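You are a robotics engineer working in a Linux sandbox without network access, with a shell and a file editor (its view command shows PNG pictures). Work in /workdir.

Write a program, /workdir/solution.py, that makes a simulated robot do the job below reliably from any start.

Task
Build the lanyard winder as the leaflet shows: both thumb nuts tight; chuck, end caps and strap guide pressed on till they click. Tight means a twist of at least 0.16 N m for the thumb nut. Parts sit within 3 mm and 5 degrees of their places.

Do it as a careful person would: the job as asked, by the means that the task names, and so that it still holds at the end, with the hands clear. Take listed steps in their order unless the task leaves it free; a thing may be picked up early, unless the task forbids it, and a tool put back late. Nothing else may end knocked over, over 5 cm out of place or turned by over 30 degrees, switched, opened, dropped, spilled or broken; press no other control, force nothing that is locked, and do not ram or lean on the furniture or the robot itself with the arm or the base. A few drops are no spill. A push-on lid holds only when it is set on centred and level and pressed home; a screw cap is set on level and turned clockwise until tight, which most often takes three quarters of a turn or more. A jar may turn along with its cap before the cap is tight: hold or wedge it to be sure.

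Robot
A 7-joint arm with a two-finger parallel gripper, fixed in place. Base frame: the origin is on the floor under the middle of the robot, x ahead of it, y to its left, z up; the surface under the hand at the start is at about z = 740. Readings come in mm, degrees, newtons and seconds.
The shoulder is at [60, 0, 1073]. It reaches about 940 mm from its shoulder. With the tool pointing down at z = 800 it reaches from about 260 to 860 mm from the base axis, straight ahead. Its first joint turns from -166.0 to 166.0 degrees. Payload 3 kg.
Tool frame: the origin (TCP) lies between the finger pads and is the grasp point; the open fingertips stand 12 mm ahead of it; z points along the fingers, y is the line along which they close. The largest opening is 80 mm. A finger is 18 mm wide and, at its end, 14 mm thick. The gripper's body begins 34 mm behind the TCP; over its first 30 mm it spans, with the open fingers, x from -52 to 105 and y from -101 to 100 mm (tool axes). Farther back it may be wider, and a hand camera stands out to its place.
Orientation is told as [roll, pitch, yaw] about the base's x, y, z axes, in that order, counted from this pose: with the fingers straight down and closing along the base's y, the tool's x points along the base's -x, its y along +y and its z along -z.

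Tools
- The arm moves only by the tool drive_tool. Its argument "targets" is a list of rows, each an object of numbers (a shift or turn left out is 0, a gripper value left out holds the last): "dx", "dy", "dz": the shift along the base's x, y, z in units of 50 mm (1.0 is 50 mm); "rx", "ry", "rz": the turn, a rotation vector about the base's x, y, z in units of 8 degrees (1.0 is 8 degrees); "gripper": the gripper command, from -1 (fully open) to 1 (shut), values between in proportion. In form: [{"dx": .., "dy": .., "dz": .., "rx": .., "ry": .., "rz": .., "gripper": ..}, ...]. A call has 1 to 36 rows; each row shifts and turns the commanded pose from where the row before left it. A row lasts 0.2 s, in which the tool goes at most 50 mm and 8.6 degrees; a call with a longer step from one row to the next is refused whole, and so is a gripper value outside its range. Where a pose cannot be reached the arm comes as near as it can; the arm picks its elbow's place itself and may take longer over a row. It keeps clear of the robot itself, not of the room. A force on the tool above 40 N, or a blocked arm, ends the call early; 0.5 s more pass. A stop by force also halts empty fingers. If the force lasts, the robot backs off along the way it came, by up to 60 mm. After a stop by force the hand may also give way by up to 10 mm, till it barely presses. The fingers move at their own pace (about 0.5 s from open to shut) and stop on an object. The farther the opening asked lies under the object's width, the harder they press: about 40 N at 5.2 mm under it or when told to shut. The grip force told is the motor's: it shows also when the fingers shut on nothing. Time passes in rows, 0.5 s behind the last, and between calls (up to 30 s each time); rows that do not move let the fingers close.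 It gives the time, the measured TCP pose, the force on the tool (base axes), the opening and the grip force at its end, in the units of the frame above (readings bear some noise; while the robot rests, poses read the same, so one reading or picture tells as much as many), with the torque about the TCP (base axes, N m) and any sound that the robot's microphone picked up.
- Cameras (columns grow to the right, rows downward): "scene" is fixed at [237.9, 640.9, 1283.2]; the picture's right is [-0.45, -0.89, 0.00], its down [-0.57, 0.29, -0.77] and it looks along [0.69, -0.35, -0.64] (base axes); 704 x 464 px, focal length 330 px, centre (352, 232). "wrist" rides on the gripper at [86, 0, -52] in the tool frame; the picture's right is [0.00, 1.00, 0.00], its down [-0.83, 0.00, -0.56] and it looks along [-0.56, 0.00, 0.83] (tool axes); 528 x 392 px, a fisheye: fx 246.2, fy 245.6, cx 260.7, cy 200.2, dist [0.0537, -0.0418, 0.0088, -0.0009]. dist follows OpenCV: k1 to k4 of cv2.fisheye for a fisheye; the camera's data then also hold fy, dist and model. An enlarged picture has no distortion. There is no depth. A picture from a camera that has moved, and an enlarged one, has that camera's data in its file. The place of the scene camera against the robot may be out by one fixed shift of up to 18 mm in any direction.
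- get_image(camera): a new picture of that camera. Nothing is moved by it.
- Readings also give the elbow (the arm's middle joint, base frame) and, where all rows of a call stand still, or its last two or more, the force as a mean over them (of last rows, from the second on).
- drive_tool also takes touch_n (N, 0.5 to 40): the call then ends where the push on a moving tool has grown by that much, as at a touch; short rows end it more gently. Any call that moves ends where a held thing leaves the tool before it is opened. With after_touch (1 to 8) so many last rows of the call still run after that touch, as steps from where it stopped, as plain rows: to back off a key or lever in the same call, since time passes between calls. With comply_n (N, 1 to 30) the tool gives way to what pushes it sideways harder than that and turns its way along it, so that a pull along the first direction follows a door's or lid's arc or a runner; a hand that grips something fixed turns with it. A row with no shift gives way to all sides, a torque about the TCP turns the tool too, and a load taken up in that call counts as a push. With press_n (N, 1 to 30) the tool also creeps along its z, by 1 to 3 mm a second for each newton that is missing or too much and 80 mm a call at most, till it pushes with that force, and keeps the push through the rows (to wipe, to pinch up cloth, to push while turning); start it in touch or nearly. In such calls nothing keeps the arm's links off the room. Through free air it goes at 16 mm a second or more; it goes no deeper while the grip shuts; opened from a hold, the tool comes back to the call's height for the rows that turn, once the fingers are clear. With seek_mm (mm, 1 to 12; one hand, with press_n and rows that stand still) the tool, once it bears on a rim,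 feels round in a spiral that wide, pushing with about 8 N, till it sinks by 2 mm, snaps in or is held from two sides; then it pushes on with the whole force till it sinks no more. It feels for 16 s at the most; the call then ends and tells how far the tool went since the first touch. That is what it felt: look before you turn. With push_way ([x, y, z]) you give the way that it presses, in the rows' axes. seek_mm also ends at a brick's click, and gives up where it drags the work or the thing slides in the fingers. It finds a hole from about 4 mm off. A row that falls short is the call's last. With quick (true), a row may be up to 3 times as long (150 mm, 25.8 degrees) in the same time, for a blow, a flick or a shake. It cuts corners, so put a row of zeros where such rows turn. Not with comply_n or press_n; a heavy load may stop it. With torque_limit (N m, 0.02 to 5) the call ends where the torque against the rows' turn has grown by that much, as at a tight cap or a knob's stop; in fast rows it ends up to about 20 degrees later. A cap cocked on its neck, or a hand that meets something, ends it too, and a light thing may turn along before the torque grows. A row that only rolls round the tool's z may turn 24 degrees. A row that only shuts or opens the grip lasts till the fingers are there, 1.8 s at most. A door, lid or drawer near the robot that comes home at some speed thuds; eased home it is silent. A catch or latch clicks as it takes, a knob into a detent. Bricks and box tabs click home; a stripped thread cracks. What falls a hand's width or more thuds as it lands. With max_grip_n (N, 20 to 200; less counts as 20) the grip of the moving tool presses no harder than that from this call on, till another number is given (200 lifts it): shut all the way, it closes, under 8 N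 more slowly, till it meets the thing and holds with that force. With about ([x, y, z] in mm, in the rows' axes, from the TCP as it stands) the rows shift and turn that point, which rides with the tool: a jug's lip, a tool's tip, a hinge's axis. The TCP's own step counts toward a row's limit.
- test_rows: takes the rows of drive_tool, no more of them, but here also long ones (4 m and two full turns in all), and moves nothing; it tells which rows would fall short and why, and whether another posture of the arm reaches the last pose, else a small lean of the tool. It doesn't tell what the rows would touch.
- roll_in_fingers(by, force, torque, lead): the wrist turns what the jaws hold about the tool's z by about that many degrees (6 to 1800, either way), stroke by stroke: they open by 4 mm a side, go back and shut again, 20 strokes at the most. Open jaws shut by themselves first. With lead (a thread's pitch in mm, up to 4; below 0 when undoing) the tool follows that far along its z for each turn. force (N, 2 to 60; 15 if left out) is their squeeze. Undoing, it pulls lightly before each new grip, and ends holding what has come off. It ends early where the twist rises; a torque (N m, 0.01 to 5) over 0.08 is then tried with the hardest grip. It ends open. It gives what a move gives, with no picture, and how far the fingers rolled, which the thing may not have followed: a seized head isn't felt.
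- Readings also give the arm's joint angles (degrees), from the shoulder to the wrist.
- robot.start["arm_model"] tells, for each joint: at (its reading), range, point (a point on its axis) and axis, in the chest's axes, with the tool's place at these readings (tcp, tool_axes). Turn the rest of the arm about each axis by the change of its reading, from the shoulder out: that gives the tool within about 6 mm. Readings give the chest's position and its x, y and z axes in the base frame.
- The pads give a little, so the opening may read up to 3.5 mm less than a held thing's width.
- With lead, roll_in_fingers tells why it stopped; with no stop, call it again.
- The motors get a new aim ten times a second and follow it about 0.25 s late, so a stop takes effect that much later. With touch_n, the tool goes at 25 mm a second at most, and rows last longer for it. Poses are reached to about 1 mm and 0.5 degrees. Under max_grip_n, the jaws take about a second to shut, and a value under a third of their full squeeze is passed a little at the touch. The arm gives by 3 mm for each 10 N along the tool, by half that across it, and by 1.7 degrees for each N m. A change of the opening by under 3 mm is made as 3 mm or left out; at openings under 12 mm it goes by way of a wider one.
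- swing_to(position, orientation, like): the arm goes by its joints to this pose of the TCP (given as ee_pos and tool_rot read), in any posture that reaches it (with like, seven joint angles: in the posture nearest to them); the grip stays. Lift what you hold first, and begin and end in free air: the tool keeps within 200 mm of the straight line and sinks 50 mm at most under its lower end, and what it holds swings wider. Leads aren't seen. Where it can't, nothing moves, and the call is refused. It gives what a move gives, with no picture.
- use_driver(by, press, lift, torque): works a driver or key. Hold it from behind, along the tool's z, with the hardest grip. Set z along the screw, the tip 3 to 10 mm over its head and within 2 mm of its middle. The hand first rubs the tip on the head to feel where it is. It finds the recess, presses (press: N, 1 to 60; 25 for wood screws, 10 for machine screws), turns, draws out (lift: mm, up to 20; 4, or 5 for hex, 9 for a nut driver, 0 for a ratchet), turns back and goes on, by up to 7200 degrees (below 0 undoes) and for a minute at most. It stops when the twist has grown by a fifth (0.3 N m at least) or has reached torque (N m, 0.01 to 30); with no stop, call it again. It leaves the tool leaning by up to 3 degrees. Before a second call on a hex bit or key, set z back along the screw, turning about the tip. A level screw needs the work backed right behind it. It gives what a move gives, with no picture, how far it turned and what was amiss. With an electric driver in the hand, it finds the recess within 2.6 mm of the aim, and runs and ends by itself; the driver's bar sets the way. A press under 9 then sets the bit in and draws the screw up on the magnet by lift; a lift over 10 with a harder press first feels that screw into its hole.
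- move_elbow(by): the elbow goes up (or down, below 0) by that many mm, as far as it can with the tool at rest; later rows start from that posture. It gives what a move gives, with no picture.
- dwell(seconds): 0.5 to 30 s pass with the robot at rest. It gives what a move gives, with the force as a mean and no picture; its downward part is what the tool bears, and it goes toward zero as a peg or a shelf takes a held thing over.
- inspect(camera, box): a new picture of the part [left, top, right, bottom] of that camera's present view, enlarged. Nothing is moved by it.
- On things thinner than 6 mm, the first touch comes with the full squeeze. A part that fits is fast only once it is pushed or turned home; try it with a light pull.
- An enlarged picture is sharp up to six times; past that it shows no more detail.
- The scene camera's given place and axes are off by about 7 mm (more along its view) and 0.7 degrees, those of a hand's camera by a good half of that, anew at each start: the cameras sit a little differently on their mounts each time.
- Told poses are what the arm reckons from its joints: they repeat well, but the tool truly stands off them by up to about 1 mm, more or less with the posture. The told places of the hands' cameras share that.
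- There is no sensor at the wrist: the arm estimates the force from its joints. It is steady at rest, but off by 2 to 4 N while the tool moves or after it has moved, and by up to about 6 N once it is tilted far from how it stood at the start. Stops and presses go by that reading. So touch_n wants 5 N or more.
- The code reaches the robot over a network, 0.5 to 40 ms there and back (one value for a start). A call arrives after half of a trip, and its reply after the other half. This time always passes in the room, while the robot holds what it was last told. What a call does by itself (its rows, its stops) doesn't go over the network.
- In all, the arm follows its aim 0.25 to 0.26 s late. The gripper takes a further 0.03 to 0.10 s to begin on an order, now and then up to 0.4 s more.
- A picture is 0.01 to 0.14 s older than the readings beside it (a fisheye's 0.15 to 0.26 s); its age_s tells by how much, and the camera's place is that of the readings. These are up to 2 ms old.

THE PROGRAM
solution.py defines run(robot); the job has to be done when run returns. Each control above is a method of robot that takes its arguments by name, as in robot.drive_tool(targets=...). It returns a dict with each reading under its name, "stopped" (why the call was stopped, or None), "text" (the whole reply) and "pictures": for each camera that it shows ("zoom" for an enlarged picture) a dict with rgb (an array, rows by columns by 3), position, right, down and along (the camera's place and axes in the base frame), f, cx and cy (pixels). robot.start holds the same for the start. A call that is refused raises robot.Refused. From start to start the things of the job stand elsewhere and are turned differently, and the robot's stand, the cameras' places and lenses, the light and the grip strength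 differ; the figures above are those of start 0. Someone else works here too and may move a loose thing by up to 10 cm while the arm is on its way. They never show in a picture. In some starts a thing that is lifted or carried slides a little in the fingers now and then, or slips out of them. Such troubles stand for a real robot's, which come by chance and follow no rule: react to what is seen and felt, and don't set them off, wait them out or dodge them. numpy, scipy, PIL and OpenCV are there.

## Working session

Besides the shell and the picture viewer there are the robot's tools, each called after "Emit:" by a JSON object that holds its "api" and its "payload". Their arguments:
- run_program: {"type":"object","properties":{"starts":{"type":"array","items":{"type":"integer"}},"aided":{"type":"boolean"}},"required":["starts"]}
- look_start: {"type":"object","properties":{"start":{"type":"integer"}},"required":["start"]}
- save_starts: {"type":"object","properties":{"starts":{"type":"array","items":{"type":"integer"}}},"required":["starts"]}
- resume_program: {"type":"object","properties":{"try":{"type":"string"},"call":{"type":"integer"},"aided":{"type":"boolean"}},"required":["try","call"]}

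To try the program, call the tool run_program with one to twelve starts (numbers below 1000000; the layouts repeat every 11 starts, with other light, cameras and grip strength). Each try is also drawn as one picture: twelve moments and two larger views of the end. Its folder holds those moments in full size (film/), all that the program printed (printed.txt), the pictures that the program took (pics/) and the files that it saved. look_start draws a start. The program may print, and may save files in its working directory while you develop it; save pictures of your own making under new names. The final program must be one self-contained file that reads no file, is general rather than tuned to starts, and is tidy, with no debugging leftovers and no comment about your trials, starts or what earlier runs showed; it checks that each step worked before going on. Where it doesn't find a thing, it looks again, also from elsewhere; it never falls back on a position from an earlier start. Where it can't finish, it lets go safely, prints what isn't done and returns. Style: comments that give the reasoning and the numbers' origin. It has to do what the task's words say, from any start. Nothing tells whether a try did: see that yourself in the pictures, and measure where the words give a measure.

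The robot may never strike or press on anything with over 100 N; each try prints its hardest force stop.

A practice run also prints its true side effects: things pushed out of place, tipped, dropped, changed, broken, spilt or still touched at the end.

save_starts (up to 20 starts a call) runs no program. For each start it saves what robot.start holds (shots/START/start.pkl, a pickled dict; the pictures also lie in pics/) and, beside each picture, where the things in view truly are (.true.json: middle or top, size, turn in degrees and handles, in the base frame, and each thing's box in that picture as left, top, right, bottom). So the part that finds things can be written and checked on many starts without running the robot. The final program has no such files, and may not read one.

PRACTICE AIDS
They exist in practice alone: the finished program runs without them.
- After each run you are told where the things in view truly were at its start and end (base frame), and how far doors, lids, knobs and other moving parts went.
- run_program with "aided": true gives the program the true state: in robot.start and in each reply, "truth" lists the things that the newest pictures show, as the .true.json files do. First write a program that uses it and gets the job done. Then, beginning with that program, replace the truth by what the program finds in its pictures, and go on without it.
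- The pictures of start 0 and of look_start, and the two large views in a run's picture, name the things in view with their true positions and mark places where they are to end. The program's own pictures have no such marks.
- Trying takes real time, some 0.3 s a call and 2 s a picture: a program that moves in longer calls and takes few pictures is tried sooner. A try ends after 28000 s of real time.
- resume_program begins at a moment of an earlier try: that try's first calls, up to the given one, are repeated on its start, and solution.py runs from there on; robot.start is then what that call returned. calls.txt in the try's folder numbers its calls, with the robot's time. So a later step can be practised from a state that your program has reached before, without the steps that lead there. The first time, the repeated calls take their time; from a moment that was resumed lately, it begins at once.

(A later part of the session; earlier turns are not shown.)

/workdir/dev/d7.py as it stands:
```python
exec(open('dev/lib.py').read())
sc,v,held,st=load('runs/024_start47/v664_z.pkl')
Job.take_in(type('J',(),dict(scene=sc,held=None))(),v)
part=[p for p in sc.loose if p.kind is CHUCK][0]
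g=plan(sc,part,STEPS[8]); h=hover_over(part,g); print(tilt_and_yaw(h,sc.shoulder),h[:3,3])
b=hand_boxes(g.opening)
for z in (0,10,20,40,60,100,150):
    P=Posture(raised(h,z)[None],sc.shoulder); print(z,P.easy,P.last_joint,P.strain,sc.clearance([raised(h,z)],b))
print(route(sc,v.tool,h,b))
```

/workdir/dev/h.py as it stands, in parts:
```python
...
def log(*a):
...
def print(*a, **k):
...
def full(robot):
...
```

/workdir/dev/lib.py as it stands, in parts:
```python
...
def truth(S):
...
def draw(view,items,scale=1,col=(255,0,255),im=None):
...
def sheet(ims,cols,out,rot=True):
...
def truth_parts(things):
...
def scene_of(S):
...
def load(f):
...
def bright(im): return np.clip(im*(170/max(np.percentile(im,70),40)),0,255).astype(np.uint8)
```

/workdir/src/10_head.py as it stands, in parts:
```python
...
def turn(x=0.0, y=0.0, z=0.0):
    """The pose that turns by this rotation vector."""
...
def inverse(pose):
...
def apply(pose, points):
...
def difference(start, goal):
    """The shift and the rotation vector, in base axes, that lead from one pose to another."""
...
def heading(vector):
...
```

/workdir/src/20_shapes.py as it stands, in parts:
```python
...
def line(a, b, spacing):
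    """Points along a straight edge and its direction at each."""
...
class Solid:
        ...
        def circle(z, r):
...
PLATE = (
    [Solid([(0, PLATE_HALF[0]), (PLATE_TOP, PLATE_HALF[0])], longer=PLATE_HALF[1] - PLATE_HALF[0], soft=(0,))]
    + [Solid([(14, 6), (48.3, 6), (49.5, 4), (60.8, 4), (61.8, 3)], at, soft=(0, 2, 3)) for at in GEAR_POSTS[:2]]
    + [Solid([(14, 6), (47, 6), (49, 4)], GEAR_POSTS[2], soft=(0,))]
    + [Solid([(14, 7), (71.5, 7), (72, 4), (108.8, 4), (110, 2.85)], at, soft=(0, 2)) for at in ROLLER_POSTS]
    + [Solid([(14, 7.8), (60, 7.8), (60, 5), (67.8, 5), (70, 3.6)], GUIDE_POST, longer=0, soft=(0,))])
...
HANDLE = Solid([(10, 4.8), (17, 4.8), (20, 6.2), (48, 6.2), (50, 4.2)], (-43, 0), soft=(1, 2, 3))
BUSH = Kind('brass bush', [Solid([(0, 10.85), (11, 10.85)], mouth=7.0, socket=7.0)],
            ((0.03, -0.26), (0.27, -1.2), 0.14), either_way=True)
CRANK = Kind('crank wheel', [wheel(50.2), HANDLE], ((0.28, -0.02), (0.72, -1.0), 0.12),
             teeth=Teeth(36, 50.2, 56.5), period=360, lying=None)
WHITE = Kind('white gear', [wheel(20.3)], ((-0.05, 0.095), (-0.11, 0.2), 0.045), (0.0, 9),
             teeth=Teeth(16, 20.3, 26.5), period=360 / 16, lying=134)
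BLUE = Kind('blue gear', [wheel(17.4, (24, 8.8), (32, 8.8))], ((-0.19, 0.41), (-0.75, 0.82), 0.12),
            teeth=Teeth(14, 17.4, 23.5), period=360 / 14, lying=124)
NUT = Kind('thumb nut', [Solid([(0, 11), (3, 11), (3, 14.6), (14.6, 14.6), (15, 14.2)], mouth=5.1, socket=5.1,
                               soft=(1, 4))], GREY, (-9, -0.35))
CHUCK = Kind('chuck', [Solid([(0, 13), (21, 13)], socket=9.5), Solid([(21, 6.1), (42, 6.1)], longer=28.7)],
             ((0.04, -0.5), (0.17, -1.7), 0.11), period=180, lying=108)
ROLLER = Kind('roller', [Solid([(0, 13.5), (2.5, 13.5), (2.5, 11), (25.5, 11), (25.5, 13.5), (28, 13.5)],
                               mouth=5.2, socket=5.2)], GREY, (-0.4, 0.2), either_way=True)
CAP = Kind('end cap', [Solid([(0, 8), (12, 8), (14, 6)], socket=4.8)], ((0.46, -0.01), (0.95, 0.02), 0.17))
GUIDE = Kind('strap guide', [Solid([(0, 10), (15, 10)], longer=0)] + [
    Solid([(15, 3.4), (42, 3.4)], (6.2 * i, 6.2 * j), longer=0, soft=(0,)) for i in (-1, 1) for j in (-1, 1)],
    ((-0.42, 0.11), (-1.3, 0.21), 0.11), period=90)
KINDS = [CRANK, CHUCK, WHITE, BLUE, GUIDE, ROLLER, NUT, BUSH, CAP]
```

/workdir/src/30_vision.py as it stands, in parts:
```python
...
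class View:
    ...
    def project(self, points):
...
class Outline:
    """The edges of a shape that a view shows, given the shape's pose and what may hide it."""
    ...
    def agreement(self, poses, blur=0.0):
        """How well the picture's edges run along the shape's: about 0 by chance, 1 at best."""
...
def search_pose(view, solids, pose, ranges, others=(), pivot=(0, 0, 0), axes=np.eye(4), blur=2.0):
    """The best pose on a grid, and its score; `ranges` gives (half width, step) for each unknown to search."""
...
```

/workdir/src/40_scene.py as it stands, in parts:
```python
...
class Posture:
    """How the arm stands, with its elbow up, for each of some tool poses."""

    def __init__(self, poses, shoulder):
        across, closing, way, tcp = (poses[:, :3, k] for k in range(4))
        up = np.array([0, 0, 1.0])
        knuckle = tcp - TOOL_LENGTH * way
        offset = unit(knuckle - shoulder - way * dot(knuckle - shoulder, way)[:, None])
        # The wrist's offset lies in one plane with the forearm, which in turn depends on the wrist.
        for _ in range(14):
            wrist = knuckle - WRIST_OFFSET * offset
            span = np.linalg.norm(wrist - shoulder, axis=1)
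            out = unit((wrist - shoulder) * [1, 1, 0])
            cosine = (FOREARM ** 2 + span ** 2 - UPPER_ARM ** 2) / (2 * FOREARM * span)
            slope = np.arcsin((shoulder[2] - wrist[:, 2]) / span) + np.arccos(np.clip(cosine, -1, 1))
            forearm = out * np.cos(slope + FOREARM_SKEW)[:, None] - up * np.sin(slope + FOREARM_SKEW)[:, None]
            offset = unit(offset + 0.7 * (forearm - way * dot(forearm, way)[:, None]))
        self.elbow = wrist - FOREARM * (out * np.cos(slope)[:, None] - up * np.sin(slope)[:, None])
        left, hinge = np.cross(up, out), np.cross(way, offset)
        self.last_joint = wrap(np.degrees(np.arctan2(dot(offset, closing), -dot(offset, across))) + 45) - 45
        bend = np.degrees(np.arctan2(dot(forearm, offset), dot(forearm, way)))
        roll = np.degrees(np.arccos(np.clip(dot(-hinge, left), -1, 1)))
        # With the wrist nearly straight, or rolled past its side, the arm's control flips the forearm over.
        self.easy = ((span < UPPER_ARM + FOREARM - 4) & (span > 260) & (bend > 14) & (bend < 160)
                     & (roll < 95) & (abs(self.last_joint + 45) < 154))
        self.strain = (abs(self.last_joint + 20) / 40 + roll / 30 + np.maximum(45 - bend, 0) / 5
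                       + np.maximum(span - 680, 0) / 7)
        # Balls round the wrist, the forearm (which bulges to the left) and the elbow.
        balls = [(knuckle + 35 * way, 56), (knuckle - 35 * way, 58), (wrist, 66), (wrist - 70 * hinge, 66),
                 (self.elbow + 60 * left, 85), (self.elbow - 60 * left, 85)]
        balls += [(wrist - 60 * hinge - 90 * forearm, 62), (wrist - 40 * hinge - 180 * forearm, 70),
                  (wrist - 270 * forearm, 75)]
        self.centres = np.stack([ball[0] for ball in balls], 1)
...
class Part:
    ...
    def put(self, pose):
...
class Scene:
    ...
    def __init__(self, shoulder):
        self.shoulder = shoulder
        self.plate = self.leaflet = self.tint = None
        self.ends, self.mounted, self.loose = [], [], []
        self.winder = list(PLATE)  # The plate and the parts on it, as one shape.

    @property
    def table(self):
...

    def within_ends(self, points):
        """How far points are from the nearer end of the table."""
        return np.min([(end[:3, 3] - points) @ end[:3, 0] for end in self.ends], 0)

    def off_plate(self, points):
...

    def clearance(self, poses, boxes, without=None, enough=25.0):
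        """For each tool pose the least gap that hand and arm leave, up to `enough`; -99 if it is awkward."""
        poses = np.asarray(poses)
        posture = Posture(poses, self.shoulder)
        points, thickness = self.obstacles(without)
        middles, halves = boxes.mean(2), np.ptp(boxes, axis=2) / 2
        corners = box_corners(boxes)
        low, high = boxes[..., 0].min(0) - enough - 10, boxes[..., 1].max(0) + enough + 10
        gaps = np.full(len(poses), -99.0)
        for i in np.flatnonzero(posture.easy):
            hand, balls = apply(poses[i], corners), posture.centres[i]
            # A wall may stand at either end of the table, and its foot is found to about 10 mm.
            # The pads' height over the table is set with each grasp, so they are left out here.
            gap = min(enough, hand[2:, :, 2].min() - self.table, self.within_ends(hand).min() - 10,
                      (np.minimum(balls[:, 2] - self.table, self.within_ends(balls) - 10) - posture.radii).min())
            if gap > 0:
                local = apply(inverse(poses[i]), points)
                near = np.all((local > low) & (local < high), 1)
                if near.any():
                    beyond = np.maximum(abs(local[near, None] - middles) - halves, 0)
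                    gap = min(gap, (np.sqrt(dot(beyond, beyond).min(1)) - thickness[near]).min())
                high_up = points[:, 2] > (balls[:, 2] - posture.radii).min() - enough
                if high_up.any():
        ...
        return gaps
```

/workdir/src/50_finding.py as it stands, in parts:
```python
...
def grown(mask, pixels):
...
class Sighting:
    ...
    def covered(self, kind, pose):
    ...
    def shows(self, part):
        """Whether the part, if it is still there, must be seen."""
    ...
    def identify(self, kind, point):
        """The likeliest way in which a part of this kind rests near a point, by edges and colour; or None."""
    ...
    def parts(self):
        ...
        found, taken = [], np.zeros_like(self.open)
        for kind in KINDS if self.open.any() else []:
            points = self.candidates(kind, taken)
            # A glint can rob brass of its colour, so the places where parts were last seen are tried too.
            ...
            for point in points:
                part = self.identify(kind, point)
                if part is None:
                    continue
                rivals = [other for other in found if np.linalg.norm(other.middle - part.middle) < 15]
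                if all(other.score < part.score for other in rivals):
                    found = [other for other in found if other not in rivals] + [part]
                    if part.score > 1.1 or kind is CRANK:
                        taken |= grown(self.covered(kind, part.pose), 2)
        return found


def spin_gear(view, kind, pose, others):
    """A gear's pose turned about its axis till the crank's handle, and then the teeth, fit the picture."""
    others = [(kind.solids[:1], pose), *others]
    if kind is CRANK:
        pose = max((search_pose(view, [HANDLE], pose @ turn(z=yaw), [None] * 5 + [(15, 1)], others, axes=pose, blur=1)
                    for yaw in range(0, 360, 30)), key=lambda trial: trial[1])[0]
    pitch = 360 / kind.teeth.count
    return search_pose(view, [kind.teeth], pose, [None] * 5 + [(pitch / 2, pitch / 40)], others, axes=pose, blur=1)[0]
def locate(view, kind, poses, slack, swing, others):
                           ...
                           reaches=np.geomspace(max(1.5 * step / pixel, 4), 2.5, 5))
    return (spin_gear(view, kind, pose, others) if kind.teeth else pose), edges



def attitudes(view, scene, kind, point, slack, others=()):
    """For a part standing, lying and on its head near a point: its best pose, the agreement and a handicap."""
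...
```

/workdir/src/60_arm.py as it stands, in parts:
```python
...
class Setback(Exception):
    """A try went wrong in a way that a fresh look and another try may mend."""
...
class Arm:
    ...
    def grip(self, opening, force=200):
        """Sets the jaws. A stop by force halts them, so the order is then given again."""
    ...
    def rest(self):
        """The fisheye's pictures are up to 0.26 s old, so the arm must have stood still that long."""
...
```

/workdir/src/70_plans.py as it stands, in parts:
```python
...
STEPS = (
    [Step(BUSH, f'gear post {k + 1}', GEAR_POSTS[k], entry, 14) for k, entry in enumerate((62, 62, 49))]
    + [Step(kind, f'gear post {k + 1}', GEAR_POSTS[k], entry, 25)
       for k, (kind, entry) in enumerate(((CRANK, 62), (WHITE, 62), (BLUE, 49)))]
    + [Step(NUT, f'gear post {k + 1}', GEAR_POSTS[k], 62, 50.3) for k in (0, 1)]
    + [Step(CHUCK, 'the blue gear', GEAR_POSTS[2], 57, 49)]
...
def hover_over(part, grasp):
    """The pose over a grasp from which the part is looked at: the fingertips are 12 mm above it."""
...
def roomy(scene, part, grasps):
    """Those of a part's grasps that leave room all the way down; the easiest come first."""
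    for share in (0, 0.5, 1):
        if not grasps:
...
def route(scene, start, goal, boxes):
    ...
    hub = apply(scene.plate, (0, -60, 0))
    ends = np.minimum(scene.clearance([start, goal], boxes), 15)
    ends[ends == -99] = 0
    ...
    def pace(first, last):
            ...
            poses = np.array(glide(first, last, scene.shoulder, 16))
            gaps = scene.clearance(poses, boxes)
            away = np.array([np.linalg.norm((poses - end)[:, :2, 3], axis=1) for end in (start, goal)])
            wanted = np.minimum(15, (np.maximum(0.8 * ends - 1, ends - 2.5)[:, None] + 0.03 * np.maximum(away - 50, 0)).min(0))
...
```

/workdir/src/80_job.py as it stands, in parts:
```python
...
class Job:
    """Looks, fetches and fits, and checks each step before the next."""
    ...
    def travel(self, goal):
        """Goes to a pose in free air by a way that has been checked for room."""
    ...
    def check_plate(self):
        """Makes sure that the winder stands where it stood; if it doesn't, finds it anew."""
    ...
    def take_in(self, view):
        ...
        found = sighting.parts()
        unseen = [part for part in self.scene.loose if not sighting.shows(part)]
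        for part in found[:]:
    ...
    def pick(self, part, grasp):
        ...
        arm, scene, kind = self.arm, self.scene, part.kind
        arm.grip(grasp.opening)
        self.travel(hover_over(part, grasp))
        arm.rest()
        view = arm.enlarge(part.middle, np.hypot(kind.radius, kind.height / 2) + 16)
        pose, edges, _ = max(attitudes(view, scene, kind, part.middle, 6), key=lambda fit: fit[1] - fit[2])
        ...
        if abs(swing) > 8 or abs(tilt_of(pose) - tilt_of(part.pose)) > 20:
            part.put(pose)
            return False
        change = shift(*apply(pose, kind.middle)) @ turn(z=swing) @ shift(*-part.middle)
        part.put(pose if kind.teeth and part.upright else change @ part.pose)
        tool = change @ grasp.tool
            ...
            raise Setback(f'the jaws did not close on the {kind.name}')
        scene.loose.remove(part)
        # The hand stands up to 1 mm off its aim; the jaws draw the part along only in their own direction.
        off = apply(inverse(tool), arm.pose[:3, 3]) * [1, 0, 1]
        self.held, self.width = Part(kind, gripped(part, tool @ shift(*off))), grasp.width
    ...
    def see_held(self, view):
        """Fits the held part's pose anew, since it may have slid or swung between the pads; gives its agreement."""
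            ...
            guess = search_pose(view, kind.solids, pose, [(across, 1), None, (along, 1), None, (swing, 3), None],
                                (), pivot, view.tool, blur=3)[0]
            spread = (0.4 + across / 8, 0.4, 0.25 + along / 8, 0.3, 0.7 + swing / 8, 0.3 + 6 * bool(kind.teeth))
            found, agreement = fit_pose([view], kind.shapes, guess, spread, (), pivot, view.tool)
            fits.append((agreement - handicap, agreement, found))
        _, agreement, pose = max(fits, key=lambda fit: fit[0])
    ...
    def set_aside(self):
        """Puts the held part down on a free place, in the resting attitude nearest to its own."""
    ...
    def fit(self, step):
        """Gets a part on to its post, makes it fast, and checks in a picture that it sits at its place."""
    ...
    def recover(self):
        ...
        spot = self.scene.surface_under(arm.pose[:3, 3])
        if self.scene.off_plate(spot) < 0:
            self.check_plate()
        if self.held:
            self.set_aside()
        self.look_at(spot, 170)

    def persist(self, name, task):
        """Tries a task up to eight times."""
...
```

```bash
cd /workdir && python dev/d7.py; for d in runs/02[0-4]*; do grep -n -B6 'left the fingers' $d/log.txt | cut -c1-230 | sed "s|^|$(basename $d) |" ; done | head -60; cat dev/t7.py
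```

```text
(array([-13.75,  26.66,   0.  ]), np.float64(207.28090275282196)) [632.03 -37.17 800.13]
0 [ True] [-198.77] [4.94] [25.]
10 [ True] [-198.97] [4.94] [25.]
20 [False] [-199.18] [4.94] [-99.]
40 [False] [-199.6] [4.95] [-99.]
60 [False] [-200.02] [4.95] [-99.]
100 [False] [-200.9] [4.96] [-99.]
150 [False] [-202.03] [4.98] [-99.]
None
020_start41 185-  #136 d {5 touch_n: 6.0} t182 P879.4 -183.3 780.7 R0.0 -15.1 -11.6 F-1.1 -0.7 -0.9 T-0.12 -0.07 0.11 w26.9/0   @j [-13, 75, 1, 45, -1, 45, -1]
020_start41 186-  #137 d {1} t183 P879.5 -183.3 780.7 R0.0 -15.1 -11.7 F-1.0 -0.6 -1.0 T-0.09 -0.13 0.13 w12.9/27   @j [-13, 75, 1, 45, -1, 45, -1]
020_start41 187-  #138 d {7} t185 P878.9 -183.1 827.1 R0.0 -15.0 -11.7 F-1.4 -1.0 -3.8 T0.13 -0.16 0.03 w12.9/26   @j [-13, 68, 1, 51, -1, 46, -1]
020_start41 188-picked True [ 899.61 -220.96  764.75]
020_start41 189-  #139 d {1} t186 P878.5 -183.0 834.4 R0.0 -15.0 -11.7 F-1.6 -0.3 -3.9 T-0.02 -0.27 -0.08 w12.9/26   @j [-13, 67, 1, 52, -1, 47, -1]
020_start41 190-  #140 d {27} t188 P796.5 -158.4 834.0 R-5.3 -4.3 39.7 F-0.5 0.8 -1.7 T-0.17 -0.19 0.06 w0.0/20 STOP stopped in row 8: the held thing left the tool; the commanded pose is now the measured one @j [-20, 50, 10, 80, -11, 44, -46]
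020_start41 191:PRINT crank wheel on gear post 1: the crank wheel left the fingers
024_start47 225-  #169 d {1 touch_n: 10} t231 P578.8 42.9 811.7 R-0.2 -0.1 25.8 F0.3 -0.8 0.0 T0.2 -0.07 0.12 w39.7/0   @j [-4, 23, 8, 133, -8, 25, -16]
024_start47 226-  #170 d {11 touch_n: 10} t233 P579.1 42.4 769.2 R-0.2 -0.2 25.8 F-0.8 0.7 -0.1 T-0.11 -0.07 0.09 w39.7/0   @j [-2, 29, 6, 131, -9, 20, -14]
024_start47 227-  #171 d {5 touch_n: 6.0} t235 P579.0 42.5 763.9 R-0.2 -0.1 25.8 F-0.5 1.3 0.2 T-0.13 0.02 0.03 w39.7/0   @j [-2, 30, 6, 131, -9, 19, -14]
024_start47 228-  #172 d {1 max_grip_n: 20} t236 P579.0 42.5 764.0 R-0.2 -0.2 25.8 F-0.5 1.1 0.3 T-0.18 -0.02 0.01 w25.5/18   @j [-2, 30, 6, 131, -9, 19, -14]
024_start47 229-  #173 d {1 max_grip_n: 200} t237 P579.0 42.4 764.0 R-0.2 -0.2 25.8 F-0.7 1.3 0.4 T-0.1 0.05 0.03 w25.2/42   @j [-2, 30, 6, 131, -9, 19, -14]
024_start47 230-  #174 d {9} t239 P578.8 42.6 810.4 R0.0 0.1 25.8 F0.4 -0.2 -0.5 T-0.01 0.03 0.0 w0.0/30 STOP stopped in row 7: the held thing left the tool; the commanded pose is now the measured one @j [-4, 23, 8, 133, -7, 25, -16]
024_start47 231:PRINT crank wheel on gear post 1: the crank wheel left the fingers
024_start47 --
024_start47 753-  #586 d {1 max_grip_n: 20} t1088 P288.1 -814.4 757.8 R0.2 -20.0 -72.6 F-0.8 1.1 -1.1 T-0.24 -0.19 0.14 w44.7/17   @j [-66, 78, -18, 46, 26, 39, -11]
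024_start47 754-  #587 d {1 max_grip_n: 200} t1089 P288.0 -814.4 757.8 R0.2 -20.0 -72.6 F-0.8 1.1 -1.1 T-0.24 -0.19 0.14 w44.4/42   @j [-66, 78, -18, 46, 26, 39, -11]
024_start47 755-  #588 d {8} t1091 P288.3 -814.4 809.7 R0.2 -20.0 -72.6 F-2.3 2.0 -1.3 T-0.34 -0.24 -0.07 w44.4/41   @j [-64, 70, -18, 53, 25, 40, -12]
024_start47 756-picked True [ 287.97 -814.33  752.84]
024_start47 757-  #589 d {3} t1093 P288.5 -814.6 905.8 R0.2 -19.9 -72.6 F-1.1 0.7 -0.7 T0.0 -0.15 -0.03 w44.4/42   @j [-63, 60, -20, 57, 24, 46, -12]
024_start47 758-  #590 d {30} t1097 P456.2 -426.3 905.9 R0.2 2.4 25.8 F0.5 0.2 -1.0 T-0.03 0.0 -0.02 w0.0/34 STOP stopped in row 16: the held thing left the tool; the commanded pose is now the measured one @j [-41, 19, -6, 119, -1, 43, -72]
024_start47 759:PRINT chuck on the blue gear: the chuck left the fingers
exec(open('dev/lib.py').read())
for S in map(int,sys.argv[1:]):
    sc,M=scene_of(S); sc.loose=[Part(k,k.resting((*apply(T,k.middle)[:2],sc.table),heading(T[:,0]) if tilt_of(T)<5 else heading(T[:,2]),tilt_of(T))) for k,T in truth_parts(truth(S))]
    if sum(p.kind is CAP for p in sc.loose)<3: sc.loose.append(Part(CAP,CAP.resting((833,-191,sc.table),0)))
    line='%d: '%S; here=tool_pose((420,0,1100),0)
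    def go(goal,boxes,tag):
        global here,line
        r=route(sc,here,goal,boxes)
        if r is None: line+='<NOROUTE %s>'%tag
        here=goal
    T0=time.time()
    for step in STEPS:
        ps=[p for p in sc.loose if p.kind is step.kind]
        if not ps: line+='none %s; '%step.name; continue
        part=ps[0]; txt=''
        for n in range(4):
            vp=next(viewpoints(sc,part.middle,300,hand_boxes(80,0)),None)
            if vp is None: line+='<NOVIEW>'
            else: go(vp,hand_boxes(40),'view')
            t=time.time(); g=plan(sc,part,step)
            if g is None: txt+=' FAIL r=%.0f'%np.linalg.norm((part.middle-sc.shoulder)[:2]); break
            go(hover_over(part,g),hand_boxes(g.opening),'hover '+step.name)
            ih=gripped(part,g.tool); hb=np.concatenate([hand_boxes(g.width),boxes_round(part.kind,ih)])
            sc.loose.remove(part); here=raised(g.tool,45)
            if g.drop is None:
                if g.cost>35: txt+=' cost%.0f'%g.cost
                seat,c=best_seat(sc,step,ih,g.opening-6); go(raised(seat,step.entry-step.foot+10)@inverse(ih),hb,'seat '+step.name); sc.mounted.append(Part(step.kind,seat)); break
            go(raised(g.drop,30)@inverse(ih),hb,'drop '+step.name); sc.loose.append(part)
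            txt+=' w%.0f'%g.width+' [r%.0f lean%.0f>%.0f lack%.0f c%.0f %.1fs]'%(np.linalg.norm((part.middle-sc.shoulder)[:2]),180-tilt_of(g.tool),180-tilt_of(g.drop@inverse(ih)),g.lack,g.cost,time.time()-t); part.put(g.rest)
        if 'FAIL' in txt: sc.loose.remove(part); sc.mounted.append(Part(step.kind,sc.plate@shift(*step.post,step.foot)))
        if txt: line+=step.kind.name+txt+'; '
    print(line,'%.0fs'%(time.time()-T0))
```

```bash
cd /workdir && cp -r src src_v1 && python - <<'E'
import pickle
st=pickle.load(open('shots/0/start.pkl','rb'))
print(st['arm_model']['range'], st['arm_model']['at'])
E
for r in 020 022 023 024; do python dev/sm.py $r | grep -E '^##|h0\.[0-9]+\(|LEFT|!!|EMPTY' | cut -c1-200; done
```

```text
[[-164.0, 164.0], [-99.0, 99.0], [-164.0, 164.0], [6.0, 174.0], [-164.0, 164.0], [-33.0, 179.0], [-209.0, 119.0]] [15.6, -13.44, -29.84, 141.47, -8.63, 50.6, -8.08]
## /workdir/runs/020_start41
crank wheel r 146 c19: EMPTY pick(l15 c23D) LEFT
   !! crank wheel on gear post 1: the crank wheel left the fingers
   !! crank wheel on gear post 1: the crank wheel is no longer where it was seen
   !! Stopped: the thumb nut is on its post, but would not go home. Not done: thumb nut on gear post 1; thumb nut on gear post 2; chuck on t
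   !! real 1172 cpu 44
## /workdir/runs/020_start51
   !! crank wheel on gear post 1: the crank wheel is no longer where it was seen
   !! Stopped: the thumb nut is on its post, but would not go home. Not done: thumb nut on gear post 2; chuck on the blue gear; roller on ro
   !! real 1330 cpu 34
## /workdir/runs/022_start44
   !! chuck on the blue gear: the chuck is no longer where it was seen
chuck r 1036 c79: pick(l0 c20) FORCE44#463 h0.11(12)
   !! chuck on the blue gear: the chuck is not seen in the fingers w0.74 h0.10
   !! The winder is built: all parts are seen on their seats, the nuts are tight and the push fits have clicked.
   !! real 1467 cpu 122
## /workdir/runs/022_start62
   !! white gear on gear post 2: the white gear is no longer where it was seen
strap guide r 1280 c96: pick(l30 c11D) h0.72 pick(l24 c18D) h0.59 pick(l10 c11) FORCE51#679 h0.60(20) h0.22(15)
   !! strap guide on the square post: the strap guide is not seen in the fingers w0.71 h0.06
   !! The winder is built: all parts are seen on their seats, the nuts are tight and the push fits have clicked.
   !! real 1483 cpu 118
## /workdir/runs/023_start45
   !! brass bush on gear post 1: the brass bush is no longer where it was seen
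thumb nut r 614 c57: EMPTY EMPTY pick(l5 c6) h0.81 w0.66 w0.64 seat[7.38 0.84 y0.2] tw2 tw1 w0.65 seat[0.36 0.75 y0.3]
   !! The winder is built: all parts are seen on their seats, the nuts are tight and the push fits have clicked.
   !! real 1398 cpu 105
## /workdir/runs/023_start46
blue gear r 246 c42: pick(l5 c7) h0.52(2) w0.60 SEEK w0.67 seat[0.20 0.55 y-2.0]
   !! The winder is built: all parts are seen on their seats, the nuts are tight and the push fits have clicked.
   !! real 1365 cpu 114
## /workdir/runs/023_start52
   !! brass bush on gear post 1: the brass bush is no longer where it was seen
roller r 1070 c95: pick(l0 c4) h0.77(3) h0.76 w0.74 w0.70 seat[-0.59 0.79 y0.1]
   !! The winder is built: all parts are seen on their seats, the nuts are tight and the push fits have clicked.
   !! real 1379 cpu 116
## /workdir/runs/024_start47
   !! brass bush on gear post 2: the brass bush is no longer where it was seen
crank wheel r 148 c27: pick(l25 c28D) h0.45 pick(l0 c9) LEFT
   !! crank wheel on gear post 1: the crank wheel left the fingers
   !! crank wheel on gear post 1: the crank wheel is not seen in the fingers w0.07 find_plate 0.13 [ 764. -780.] h0.47
white gear r 271 c37: pick(l0 c4) h0.55(7) h0.50 w0.76 w0.74 seat[0.02 0.59 y9.5]
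chuck r 1072 c73: EMPTY EMPTY EMPTY EMPTY EMPTY EMPTY EMPTY EMPTY
   !! chuck on the blue gear: no chuck can be found or reached EMPTY
chuck r 1136 c92: pick(l20 c25D) LEFT
   !! chuck on the blue gear: the chuck left the fingers w0.70
   !! chuck on the blue gear: there is no clear way
   !! chuck on the blue gear: there is no clear way
   !! chuck on the blue gear: there is no clear way
   !! chuck on the blue gear: there is no clear way
   !! chuck on the blue gear: there is no clear way
   !! chuck on the blue gear: there is no clear way
   !! Stopped: chuck on the blue gear failed eight times. Not done: chuck on the blue gear; roller on roller post 1; roller on roller post 2
   !! real 1252 cpu 127
## /workdir/runs/024_start48
blue gear r 246 c36: pick(l0 c7) h0.54(3) w0.61 w0.67 seat[-0.19 0.60 y-1.3]
strap guide r 1415 c109: pick(l0 c1D) h0.65(8) pick(l45 c21D) h0.75 pick(l10 c10) h0.76 w0.59 snap@14 w0.54 seat[-0.10 0.75 y-0.3]
   !! The winder is built: all parts are seen on their seats, the nuts are tight and the push fits have clicked.
   !! real 1539 cpu 119
## /workdir/runs/024_start49
chuck r 1024 c73: EMPTY EMPTY EMPTY pick(l27 c31D) h0.87 pick(l0 c22) h0.83 w0.69 snap@22 w0.72 seat[-0.02 0.87 y-0.0]
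   !! The winder is built: all parts are seen on their seats, the nuts are tight and the push fits have clicked.
   !! real 1513 cpu 113
```

```bash
cd /workdir && python - <<'E'
import re
def sub(f,a,b,n=1):
    s=open(f).read(); assert s.count(a)>=1,(f,a); 
    assert n==0 or s.count(a)==n,(f,a,s.count(a))
    open(f,'w').write(s.replace(a,b))
f='src/40_scene.py'
sub(f,'''    """How the arm stands, with its elbow up, for each of some tool poses."""

    def __init__(self, poses, shoulder):''','''    """How the arm stands, with its elbow up, for each of some tool poses.

    The last joint turns 164 degrees either way from -45. A pose to work at keeps 16 degrees of that in hand,
    so that the poses which are passed on the way there (`passing`) still have 6.
    """

    def __init__(self, poses, shoulder, passing=False):''')
sub(f,"(abs(self.last_joint + 45) < 154))","(abs(self.last_joint + 45) < 148 + 10 * passing))")
sub(f,"def clearance(self, poses, boxes, without=None, enough=25.0):","def clearance(self, poses, boxes, without=None, passing=False):")
sub(f,'''up to `enough`; -99 if it is awkward."""
        poses = np.asarray(poses)
        posture = Posture(poses, self.shoulder)''','''up to 25 mm; -99 if it is awkward."""
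        poses, enough = np.asarray(poses), 25.0
        posture = Posture(poses, self.shoulder, passing)''')
sub(f,'''        self.winder = list(PLATE)  # The plate and the parts on it, as one shape.
''','''        self.winder = list(PLATE)  # The plate and the parts on it, as one shape.
        self.shunned = []  # Tool poses at which a grasp has failed.
''')
f='src/70_plans.py'
sub(f,"ends = np.minimum(scene.clearance([start, goal], boxes), 15)","ends = np.minimum(scene.clearance([start, goal], boxes, passing=True), 15)")
sub(f,"gaps = scene.clearance(poses, boxes)\n            away","gaps = scene.clearance(poses, boxes, passing=True)\n            away")
sub(f,'''    """Those of a part's grasps that leave room all the way down; the easiest come first."""
''','''    """Those of a part's grasps that leave room all the way down and haven't failed; the easiest come first."""
    for failed in scene.shunned:
        grasps = [grasp for grasp in grasps if np.linalg.norm(np.r_[difference(grasp.tool, failed)]) > 14]
''')
f='src/50_finding.py'
sub(f,'''        for kind in KINDS if self.open.any() else []:
            points''','''        wanted = [step.kind for step in STEPS[len(self.scene.mounted):]]
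        for kind in KINDS if self.open.any() else []:
            if kind not in wanted:
                continue
            points''')
sub(f,'''                part = self.identify(kind, point)
                if part is None:
                    continue
                rivals = [other for other in found if np.linalg.norm(other.middle - part.middle) < 15]
                if all(other.score < part.score for other in rivals):
                    found = [other for other in found if other not in rivals] + [part]
                    if part.score > 1.1 or kind is CRANK:
                        taken |= grown(self.covered(kind, part.pose), 2)
        return found
''','''                part = self.identify(kind, point)
                if part:
                    found.append(part)
                    if part.score > 1.1 or kind is CRANK:
                        taken |= grown(self.covered(kind, part.pose), 2)
        # Of two finds that share their place, or most of their pixels, only the better is real.
        parts, taken = [], np.zeros_like(self.open)
        for part in sorted(found, key=lambda part: -part.score):
            shape = self.covered(part.kind, part.pose)
            if (part.kind in wanted and taken[shape].mean() < 0.5
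                    and all(np.linalg.norm(other.middle - part.middle) > 15 for other in parts)):
                parts.append(part)
                wanted.remove(part.kind)
                taken |= shape
        return parts
''')
sub(f,'''    others = [(kind.solids[:1], pose), *others]
    if kind is CRANK:
        pose = max((search_pose(view, [HANDLE], pose @ turn(z=yaw), [None] * 5 + [(15, 1)], others, axes=pose, blur=1)
                    for yaw in range(0, 360, 30)), key=lambda trial: trial[1])[0]
''','''    others = [(kind.solids[:1], pose), *others]
    if kind is CRANK and anew:
        pose = max((search_pose(view, [HANDLE], pose @ turn(z=yaw), [None] * 5 + [(15, 1)], others, axes=pose, blur=1)
                    for yaw in range(0, 360, 30)), key=lambda trial: trial[1])[0]
''')
sub(f,'''def spin_gear(view, kind, pose, others):
    """A gear's pose turned about its axis till the crank's handle, and then the teeth, fit the picture."""''','''def spin_gear(view, kind, pose, others, anew=True):
    """A gear's pose turned about its axis till the crank's handle (if sought `anew`) and then the teeth fit."""''')
sub(f,"others) if kind.teeth else pose), edges\n\n\n\ndef","others) if kind.teeth else pose), edges\n\n\ndef")
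E
grep -n "clearance(" src/*.py | grep -c enough; cat dev/d5.py; ls runs/024_start47/v1[89]* runs/024_start47/v2[0-3]*
```

```text
0
src=open('dev/d4.py').read().split("if __name__")[0]; exec(src)
from collections import defaultdict
part=int(sys.argv[1]); st=defaultdict(list); miss=defaultdict(int)
for i,(S,n,sc,v,tp) in enumerate(views()):
    if i%2!=part: continue
    sc.loose=[]; g=Sighting(v,sc); ps=g.parts(); msg=''; d=np.linalg.norm(v.camera[:3,3]-g.ground[264,264])
    moved=[(35,WHITE),(39,BUSH)]
    for p in ps:
        m=[q for q in tp if q.kind is p.kind and np.linalg.norm(q.middle-p.middle)<7]
        if not m or abs(tilt_of(p.pose)-tilt_of(m[0].pose))>5:
            if (S,p.kind) not in moved: msg+=' %s %s %s t%d %.2f%s;'%('ATT' if m else 'FALSE',p.kind.name,p.middle.round(),tilt_of(p.pose),p.score,'' if g.shows(p) else ' cut')
        else: st[p.kind.name].append(p.score)
    for q in tp:
        if (S,q.kind) not in moved and g.shows(q) and not any(q.kind is p.kind and np.linalg.norm(q.middle-p.middle)<7 for p in ps): msg+=' MISS %s %s;'%(q.kind.name,q.middle); miss[q.kind.name]+=1
    if msg: print(S,n,'d%.0f'%d,msg)
print({k:(len(a),miss[k],round(float(min(a)),2),round(float(np.median(a)),2)) for k,a in st.items()})
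runs/024_start47/v182_z.pkl
runs/024_start47/v187_z.pkl
runs/024_start47/v197_z.pkl
runs/024_start47/v201_z.pkl
runs/024_start47/v206_z.pkl
runs/024_start47/v214_z.pkl
runs/024_start47/v217_z.pkl
runs/024_start47/v220_z.pkl
runs/024_start47/v223_z.pkl
runs/024_start47/v226_z.pkl
runs/024_start47/v231_z.pkl
```

```bash
cd /workdir && cat > dev/ed.py <<'E'
def sub(f,a,b,n=1):
    f='/workdir/src/'+f; s=open(f).read(); assert s.count(a)==n,(f,a,s.count(a))
    open(f,'w').write(s.replace(a,b))
E
python - <<'E'
exec(open('dev/ed.py').read())
f='50_finding.py'
sub(f,'''        wanted = [step.kind for step in STEPS[len(self.scene.mounted):]]
        for kind in KINDS if self.open.any() else []:
            if kind not in wanted:
                continue
''','''        wanted = self.scene.unmounted()
        for kind in [kind for kind in KINDS if kind in wanted and self.open.any()]:
''')
sub('40_scene.py','''    def within_ends(self, points):''','''    def unmounted(self):
        """The kinds of the parts that are still to be fitted, one entry for each part."""
        return [step.kind for step in STEPS[len(self.mounted):]]

    def within_ends(self, points):''')
f='80_job.py'
sub(f,"unseen = [part for part in self.scene.loose if not sighting.shows(part)]","unseen = [part for part in self.scene.loose if part.kind in self.scene.unmounted() and not sighting.shows(part)]")
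sub(f,'''                                (), pivot, view.tool, blur=3)[0]
            spread''','''                                (), pivot, view.tool, blur=3)[0]
            if kind.teeth:
                guess = spin_gear(view, kind, guess, [], anew=False)
            spread''')
sub(f,'''        arm.grip(grasp.opening)
        self.travel(hover_over(part, grasp))
        arm.rest()
''','''        scene.shunned.append(grasp.tool)
        arm.grip(grasp.opening)
        self.travel(hover_over(part, grasp))
        arm.rest()
''')
sub(f,'''            part.put(pose)
            return False
''','''            part.put(pose)
            scene.shunned.pop()
            return False
''')
sub(f,'''        scene.loose.remove(part)
        # The hand''','''        scene.loose.remove(part)
        scene.shunned.clear()
        # The hand''')
sub(f,'''            if part is None:
                raise Setback(f'no {step''','''            if part is None:
                self.scene.shunned.clear()
                raise Setback(f'no {step''')
sub(f,'''        if self.scene.off_plate(spot) < 0:
            self.check_plate()
        if self.held:
            self.set_aside()
''','''        if self.held:
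            self.set_aside()
        if self.scene.off_plate(spot) < 0:
            self.check_plate()
''')
E
cat > dev/d8.py <<'E'
exec(open('dev/lib.py').read())
import re
# replay see_held on all saved views that were followed by a see_held
for d in sorted(glob.glob('runs/02[2-4]*')):
    L=open(d+'/log.txt').read().split('\n'); out=[]
    for i,l in enumerate(L):
        if l.startswith('see_held'):
            n=[int(x.split()[0][1:]) for x in L[:i] if x.startswith('  #') and 'inspect' in x][-1]
            sc,v,held,st=load('%s/v%03d_z.pkl'%(d,n))
            if not held.kind.teeth: continue
            J=type('J',(),dict(held=held))(); b=held.pose
            a=Job.see_held(J,v); dd=difference(b,held.pose)
            out.append('%s %.2f>%.2f z%.1f/%.1f'%(held.kind.name[:2],float(l.split()[1]),a,float(re.findall(r'-?\d+\.\d*',l)[-1]),dd[1][2]))
    print(d,out)
E
python dev/d8.py; python dev/d7.py | tail -3; (python dev/d5.py 0 > v/d5_0.txt & python dev/d5.py 1 > v/d5_1.txt; wait); cut -c1-300 v/d5_*.txt
```

```text
runs/022_start44 ['cr 0.58>0.58 z0.9/0.9', 'wh 0.49>0.49 z0.3/0.2', 'bl 0.60>0.64 z0.6/-3.0']
runs/022_start62 ['cr 0.55>0.55 z0.7/0.7', 'wh 0.51>0.48 z-0.8/-0.8', 'bl 0.55>0.55 z1.3/-2.1']
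runs/023_start45 ['cr 0.54>0.52 z0.1/1.0', 'cr 0.55>0.62 z0.2/-1.1', 'wh 0.53>0.53 z-0.7/-0.6', 'bl 0.61>0.64 z0.4/-3.0']
runs/023_start46 ['cr 0.51>0.51 z0.6/0.6', 'wh 0.47>0.47 z1.6/1.6', 'bl 0.52>0.52 z-2.3/-2.2']
runs/023_start52 ['cr 0.51>0.48 z-0.2/-0.5', 'cr 0.53>0.53 z0.5/0.5', 'wh 0.39>0.38 z-0.1/-0.3', 'wh 0.46>0.46 z-0.1/-0.1', 'bl 0.62>0.59 z1.4/-2.0']
runs/024_start47 ['cr 0.45>0.48 z0.2/1.2', 'cr 0.22>0.58 z-0.6/-3.0', 'cr 0.47>0.57 z-1.9/-2.6', 'cr 0.57>0.57 z0.1/0.1', 'wh 0.55>0.55 z1.2/1.2', 'wh 0.50>0.50 z0.1/0.0', 'bl 0.62>0.62 z-1.3/-1.2']
runs/024_start48 ['cr 0.53>0.51 z-0.0/0.8', 'cr 0.49>0.49 z-0.4/-0.4', 'wh 0.49>0.48 z-0.2/-0.2', 'bl 0.54>0.54 z-3.1/-3.1']
runs/024_start49 ['cr 0.62>0.62 z-0.2/-1.1', 'cr 0.60>0.52 z-0.1/1.1', 'wh 0.54>0.54 z-0.1/-0.1', 'bl 0.56>0.55 z-0.3/-3.7', 'bl 0.48>0.56 z0.1/-2.7']
       [ -0.46,   0.89,   0.  , -37.17],
       [  0.  ,   0.  ,  -1.  , 797.27],
       [  0.  ,   0.  ,   0.  ,   1.  ]]), 45.0)]
30 28 d509  FALSE crank wheel [ 887. -231.  765.] t0 0.94 cut;
30 75 d291  FALSE brass bush [ 310. -714.  746.] t0 0.76 cut;
30 94 d288  FALSE thumb nut [ 417. -531.  748.] t0 0.99 cut;
34 28 d513  FALSE crank wheel [750. 468. 764.] t0 0.94 cut;
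36 45 d441  FALSE thumb nut [ 579. -553.  748.] t0 1.11 cut;
37 34 d519  FALSE crank wheel [807. 417. 765.] t0 0.80 cut; MISS roller [ 785. -166.  754.];
37 44 d443  FALSE brass bush [711. 268. 751.] t90 1.05 cut;
37 76 d302  ATT end cap [ 562. -406.  748.] t89 0.94 cut;
38 33 d511  MISS brass bush [459. 293. 745.];
38 111 d289  FALSE thumb nut [728. -67. 747.] t0 1.00 cut;
40 28 d510  FALSE brass bush [ 713. -162.  746.] t0 1.13 cut;
40 55 d290  FALSE blue gear [436. 646. 756.] t124 0.80 cut;
{'thumb nut': (40, 0, 1.0, 1.28), 'brass bush': (67, 1, 1.16, 1.36), 'roller': (71, 1, 0.85, 1.18), 'end cap': (74, 0, 1.08, 1.29), 'crank wheel': (18, 0, 1.02, 1.12), 'blue gear': (18, 0, 0.8, 0.97), 'white gear': (22, 0, 0.97, 1.1), 'strap guide': (24, 0, 0.91, 1.17), 'chuck': (21, 0, 1.1, 1.25)}
33 37 d314  MISS white gear [660. 355. 752.];
35 28 d522  FALSE brass bush [ 589. -140.  750.] t90 1.06 cut;
35 33 d520  MISS brass bush [ 593. -134.  745.];
36 78 d443  MISS roller [ 441. -635.  754.];
36 84 d442  FALSE thumb nut [  492. -1022.   748.] t0 0.80 cut;
36 133 d299  FALSE brass bush [ 275. -818.  746.] t0 0.91 cut; FALSE brass bush [ 283. -787.  751.] t90 0.82 cut;
39 57 d290  FALSE end cap [733. 437. 748.] t90 0.78 cut;
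{'thumb nut': (46, 0, 0.99, 1.29), 'end cap': (68, 0, 1.03, 1.29), 'chuck': (21, 0, 1.16, 1.25), 'roller': (67, 1, 0.79, 1.17), 'strap guide': (26, 0, 0.99, 1.17), 'brass bush': (54, 1, 1.21, 1.38), 'crank wheel': (19, 0, 1.03, 1.12), 'white gear': (22, 1, 0.97, 1.07), 'blue gear': (22, 0, 0.85, 1.0
```

```bash
cd /workdir && cat > dev/d9.py <<'E'
exec(open('dev/lib.py').read())
ims=[]
for d in ('runs/022_start44','runs/024_start49'):
    L=open(d+'/log.txt').read().split('\n')
    for i,l in enumerate(L):
        if l.startswith('see_held'):
            n=[int(x.split()[0][1:]) for x in L[:i] if x.startswith('  #') and 'inspect' in x][-1]
            sc,v,held,st=load('%s/v%03d_z.pkl'%(d,n))
            if held.kind is not BLUE: continue
            b=v.tool@held.pose
            print(np.round([Outline(v,[BLUE.teeth],b@turn(z=z),[(BLUE.solids,b)]).agreement([b@turn(z=z)],1)[0] for z in range(-8,9)],2))
            for z in (0,-3):
                im=draw(v,[(BLUE.shapes,b@turn(z=z))],2); c=(v.project(apply(b,(0,0,8)))*2).astype(int)
                ims.append(bright(im[max(c[1]-230,0):c[1]+230,max(c[0]-260,0):c[0]+260]))
            break
sheet(ims,2,'a')
E
python dev/d9.py
```

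```text
[0.09 0.1  0.1  0.13 0.12 0.15 0.17 0.24 0.3  0.36 0.4  0.44 0.43 0.35 0.23 0.13 0.04]
[0.06 0.06 0.07 0.04 0.03 0.07 0.13 0.19 0.27 0.33 0.29 0.28 0.31 0.27 0.18 0.1  0.07]
```

View /workdir/v/a.png

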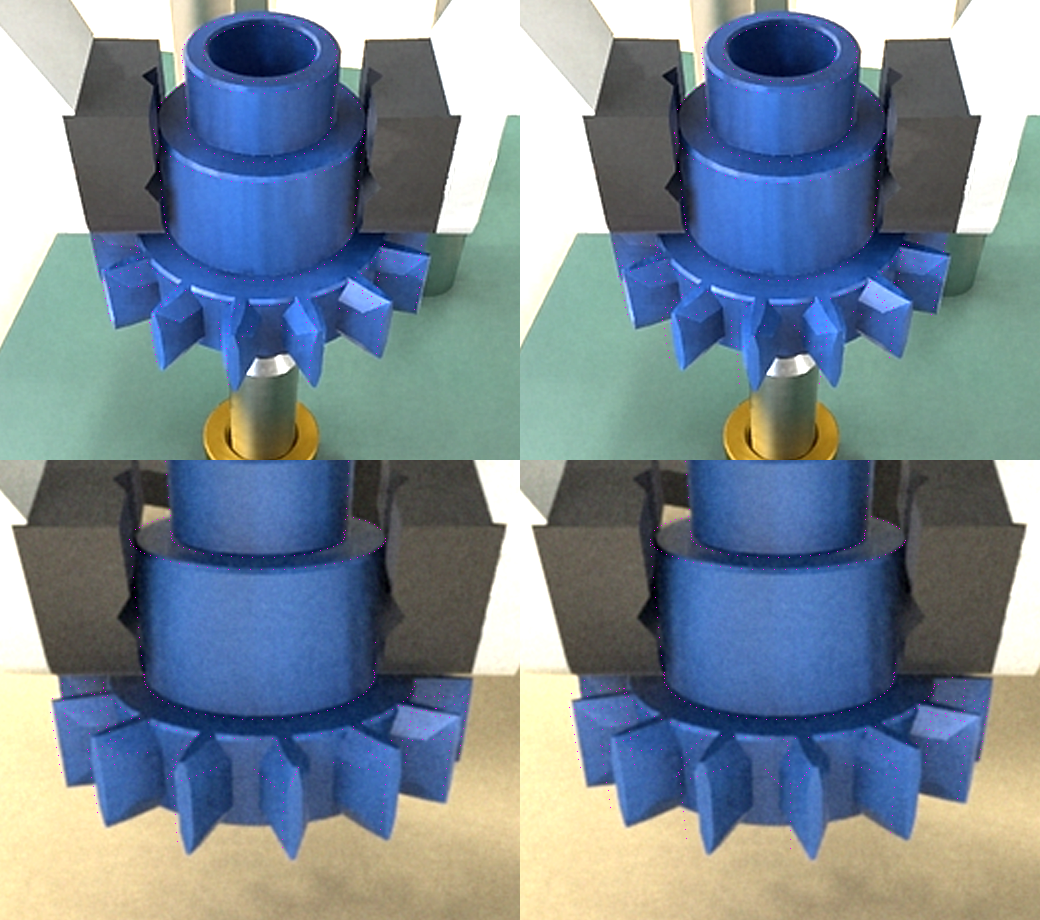

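```bash
cd /workdir && cat > dev/d10.py <<'E'
exec(open('dev/lib.py').read())
im=np.full((4*260,3*420,3),255,np.uint8)
cols={CRANK:(0,100,255),CHUCK:(0,200,200),WHITE:(160,160,160),BLUE:(255,0,0),GUIDE:(100,160,0),ROLLER:(80,80,80),NUT:(0,0,0),BUSH:(0,170,255),CAP:(0,0,255)}
for k,S in enumerate(range(11,22)):
    sc,M=scene_of(S); ox,oy=k%3*420+210,k//3*260+110
    px=lambda p:tuple((np.array([ox,oy])+apply(inverse(sc.plate),p)[:2]*[1,-1]/3.2).astype(int))
    cv2.polylines(im,[np.array([px(apply(sc.plate,(i*175,j*65,0))) for i,j in((1,1),(1,-1),(-1,-1),(-1,1))])],True,(0,150,0))
    cv2.polylines(im,[np.array([px(apply(sc.plate,(i,j,0))) for i,j in((615,390),(615,-410),(-615,-410),(-615,390))])],True,(200,200,200))
    cv2.line(im,px(apply(sc.leaflet,(-210,0,0))),px(apply(sc.leaflet,(210,0,0))),(0,0,0))
    cv2.drawMarker(im,px(sc.shoulder),(255,0,255))
    tp=truth_parts(truth(S)); gaps=[]
    for kd,T in tp:
        m=apply(T,kd.middle); cv2.circle(im,px(m),int(kd.radius/3.2),cols[kd],-1)
    P=[apply(T,kd.cloud)[:,:2] for kd,T in tp]
    g=min(cdist(P[i],P[j]).min() for i in range(len(P)) for j in range(i))
    uv=np.array([apply(inverse(sc.plate),apply(T,kd.middle))[:2] for kd,T in tp])
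    print(S%11,'shoulder',apply(inverse(sc.plate),sc.shoulder),'mingap %.0f'%g,'offplate %.0f'%min(sc.off_plate(apply(T,kd.cloud)).min() for kd,T in tp),'u',uv[:,0].min().round(),uv[:,0].max().round(),'v',uv[:,1].min().round(),uv[:,1].max().round(), 'yaw %.0f'%heading(sc.plate[:,0]))
    cv2.putText(im,str(S%11),(ox-200,oy-90),0,0.6,(0,0,0))
cv2.imwrite('v/a.png',im)
E
python dev/d10.py
```

```text
0 shoulder [  10.23 -560.12  333.4 ] mingap 46 offplate 32 u -478.0 540.0 v -234.0 132.0 yaw -90
1 shoulder [ 210.96 -560.32  332.49] mingap 26 offplate 19 u -359.0 470.0 v -206.0 166.0 yaw -90
2 shoulder [ 118.12 -627.95  332.31] mingap 21 offplate 25 u -463.0 507.0 v -249.0 134.0 yaw -135
3 shoulder [  67.68 -627.54  331.91] mingap 45 offplate 32 u -427.0 513.0 v -200.0 175.0 yaw -135
4 shoulder [  59.87 -559.85  332.78] mingap 29 offplate 27 u -495.0 492.0 v -179.0 204.0 yaw -90
5 shoulder [ 160.94 -560.13  333.33] mingap 29 offplate 38 u -457.0 454.0 v -172.0 172.0 yaw -90
6 shoulder [  10.8  -558.69  333.22] mingap 44 offplate 40 u -430.0 498.0 v -223.0 119.0 yaw -90
7 shoulder [ 209.48 -559.83  332.81] mingap 22 offplate 31 u -447.0 507.0 v -211.0 124.0 yaw -90
8 shoulder [ 167.79 -627.99  333.07] mingap 36 offplate 23 u -408.0 469.0 v -222.0 123.0 yaw -135
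9 shoulder [  61.09 -610.03  332.95] mingap 22 offplate 32 u -474.0 498.0 v -182.0 180.0 yaw -90
10 shoulder [ 110.7  -560.53  332.79] mingap 32 offplate 31 u -492.0 352.0 v -241.0 140.0 yaw -90
```

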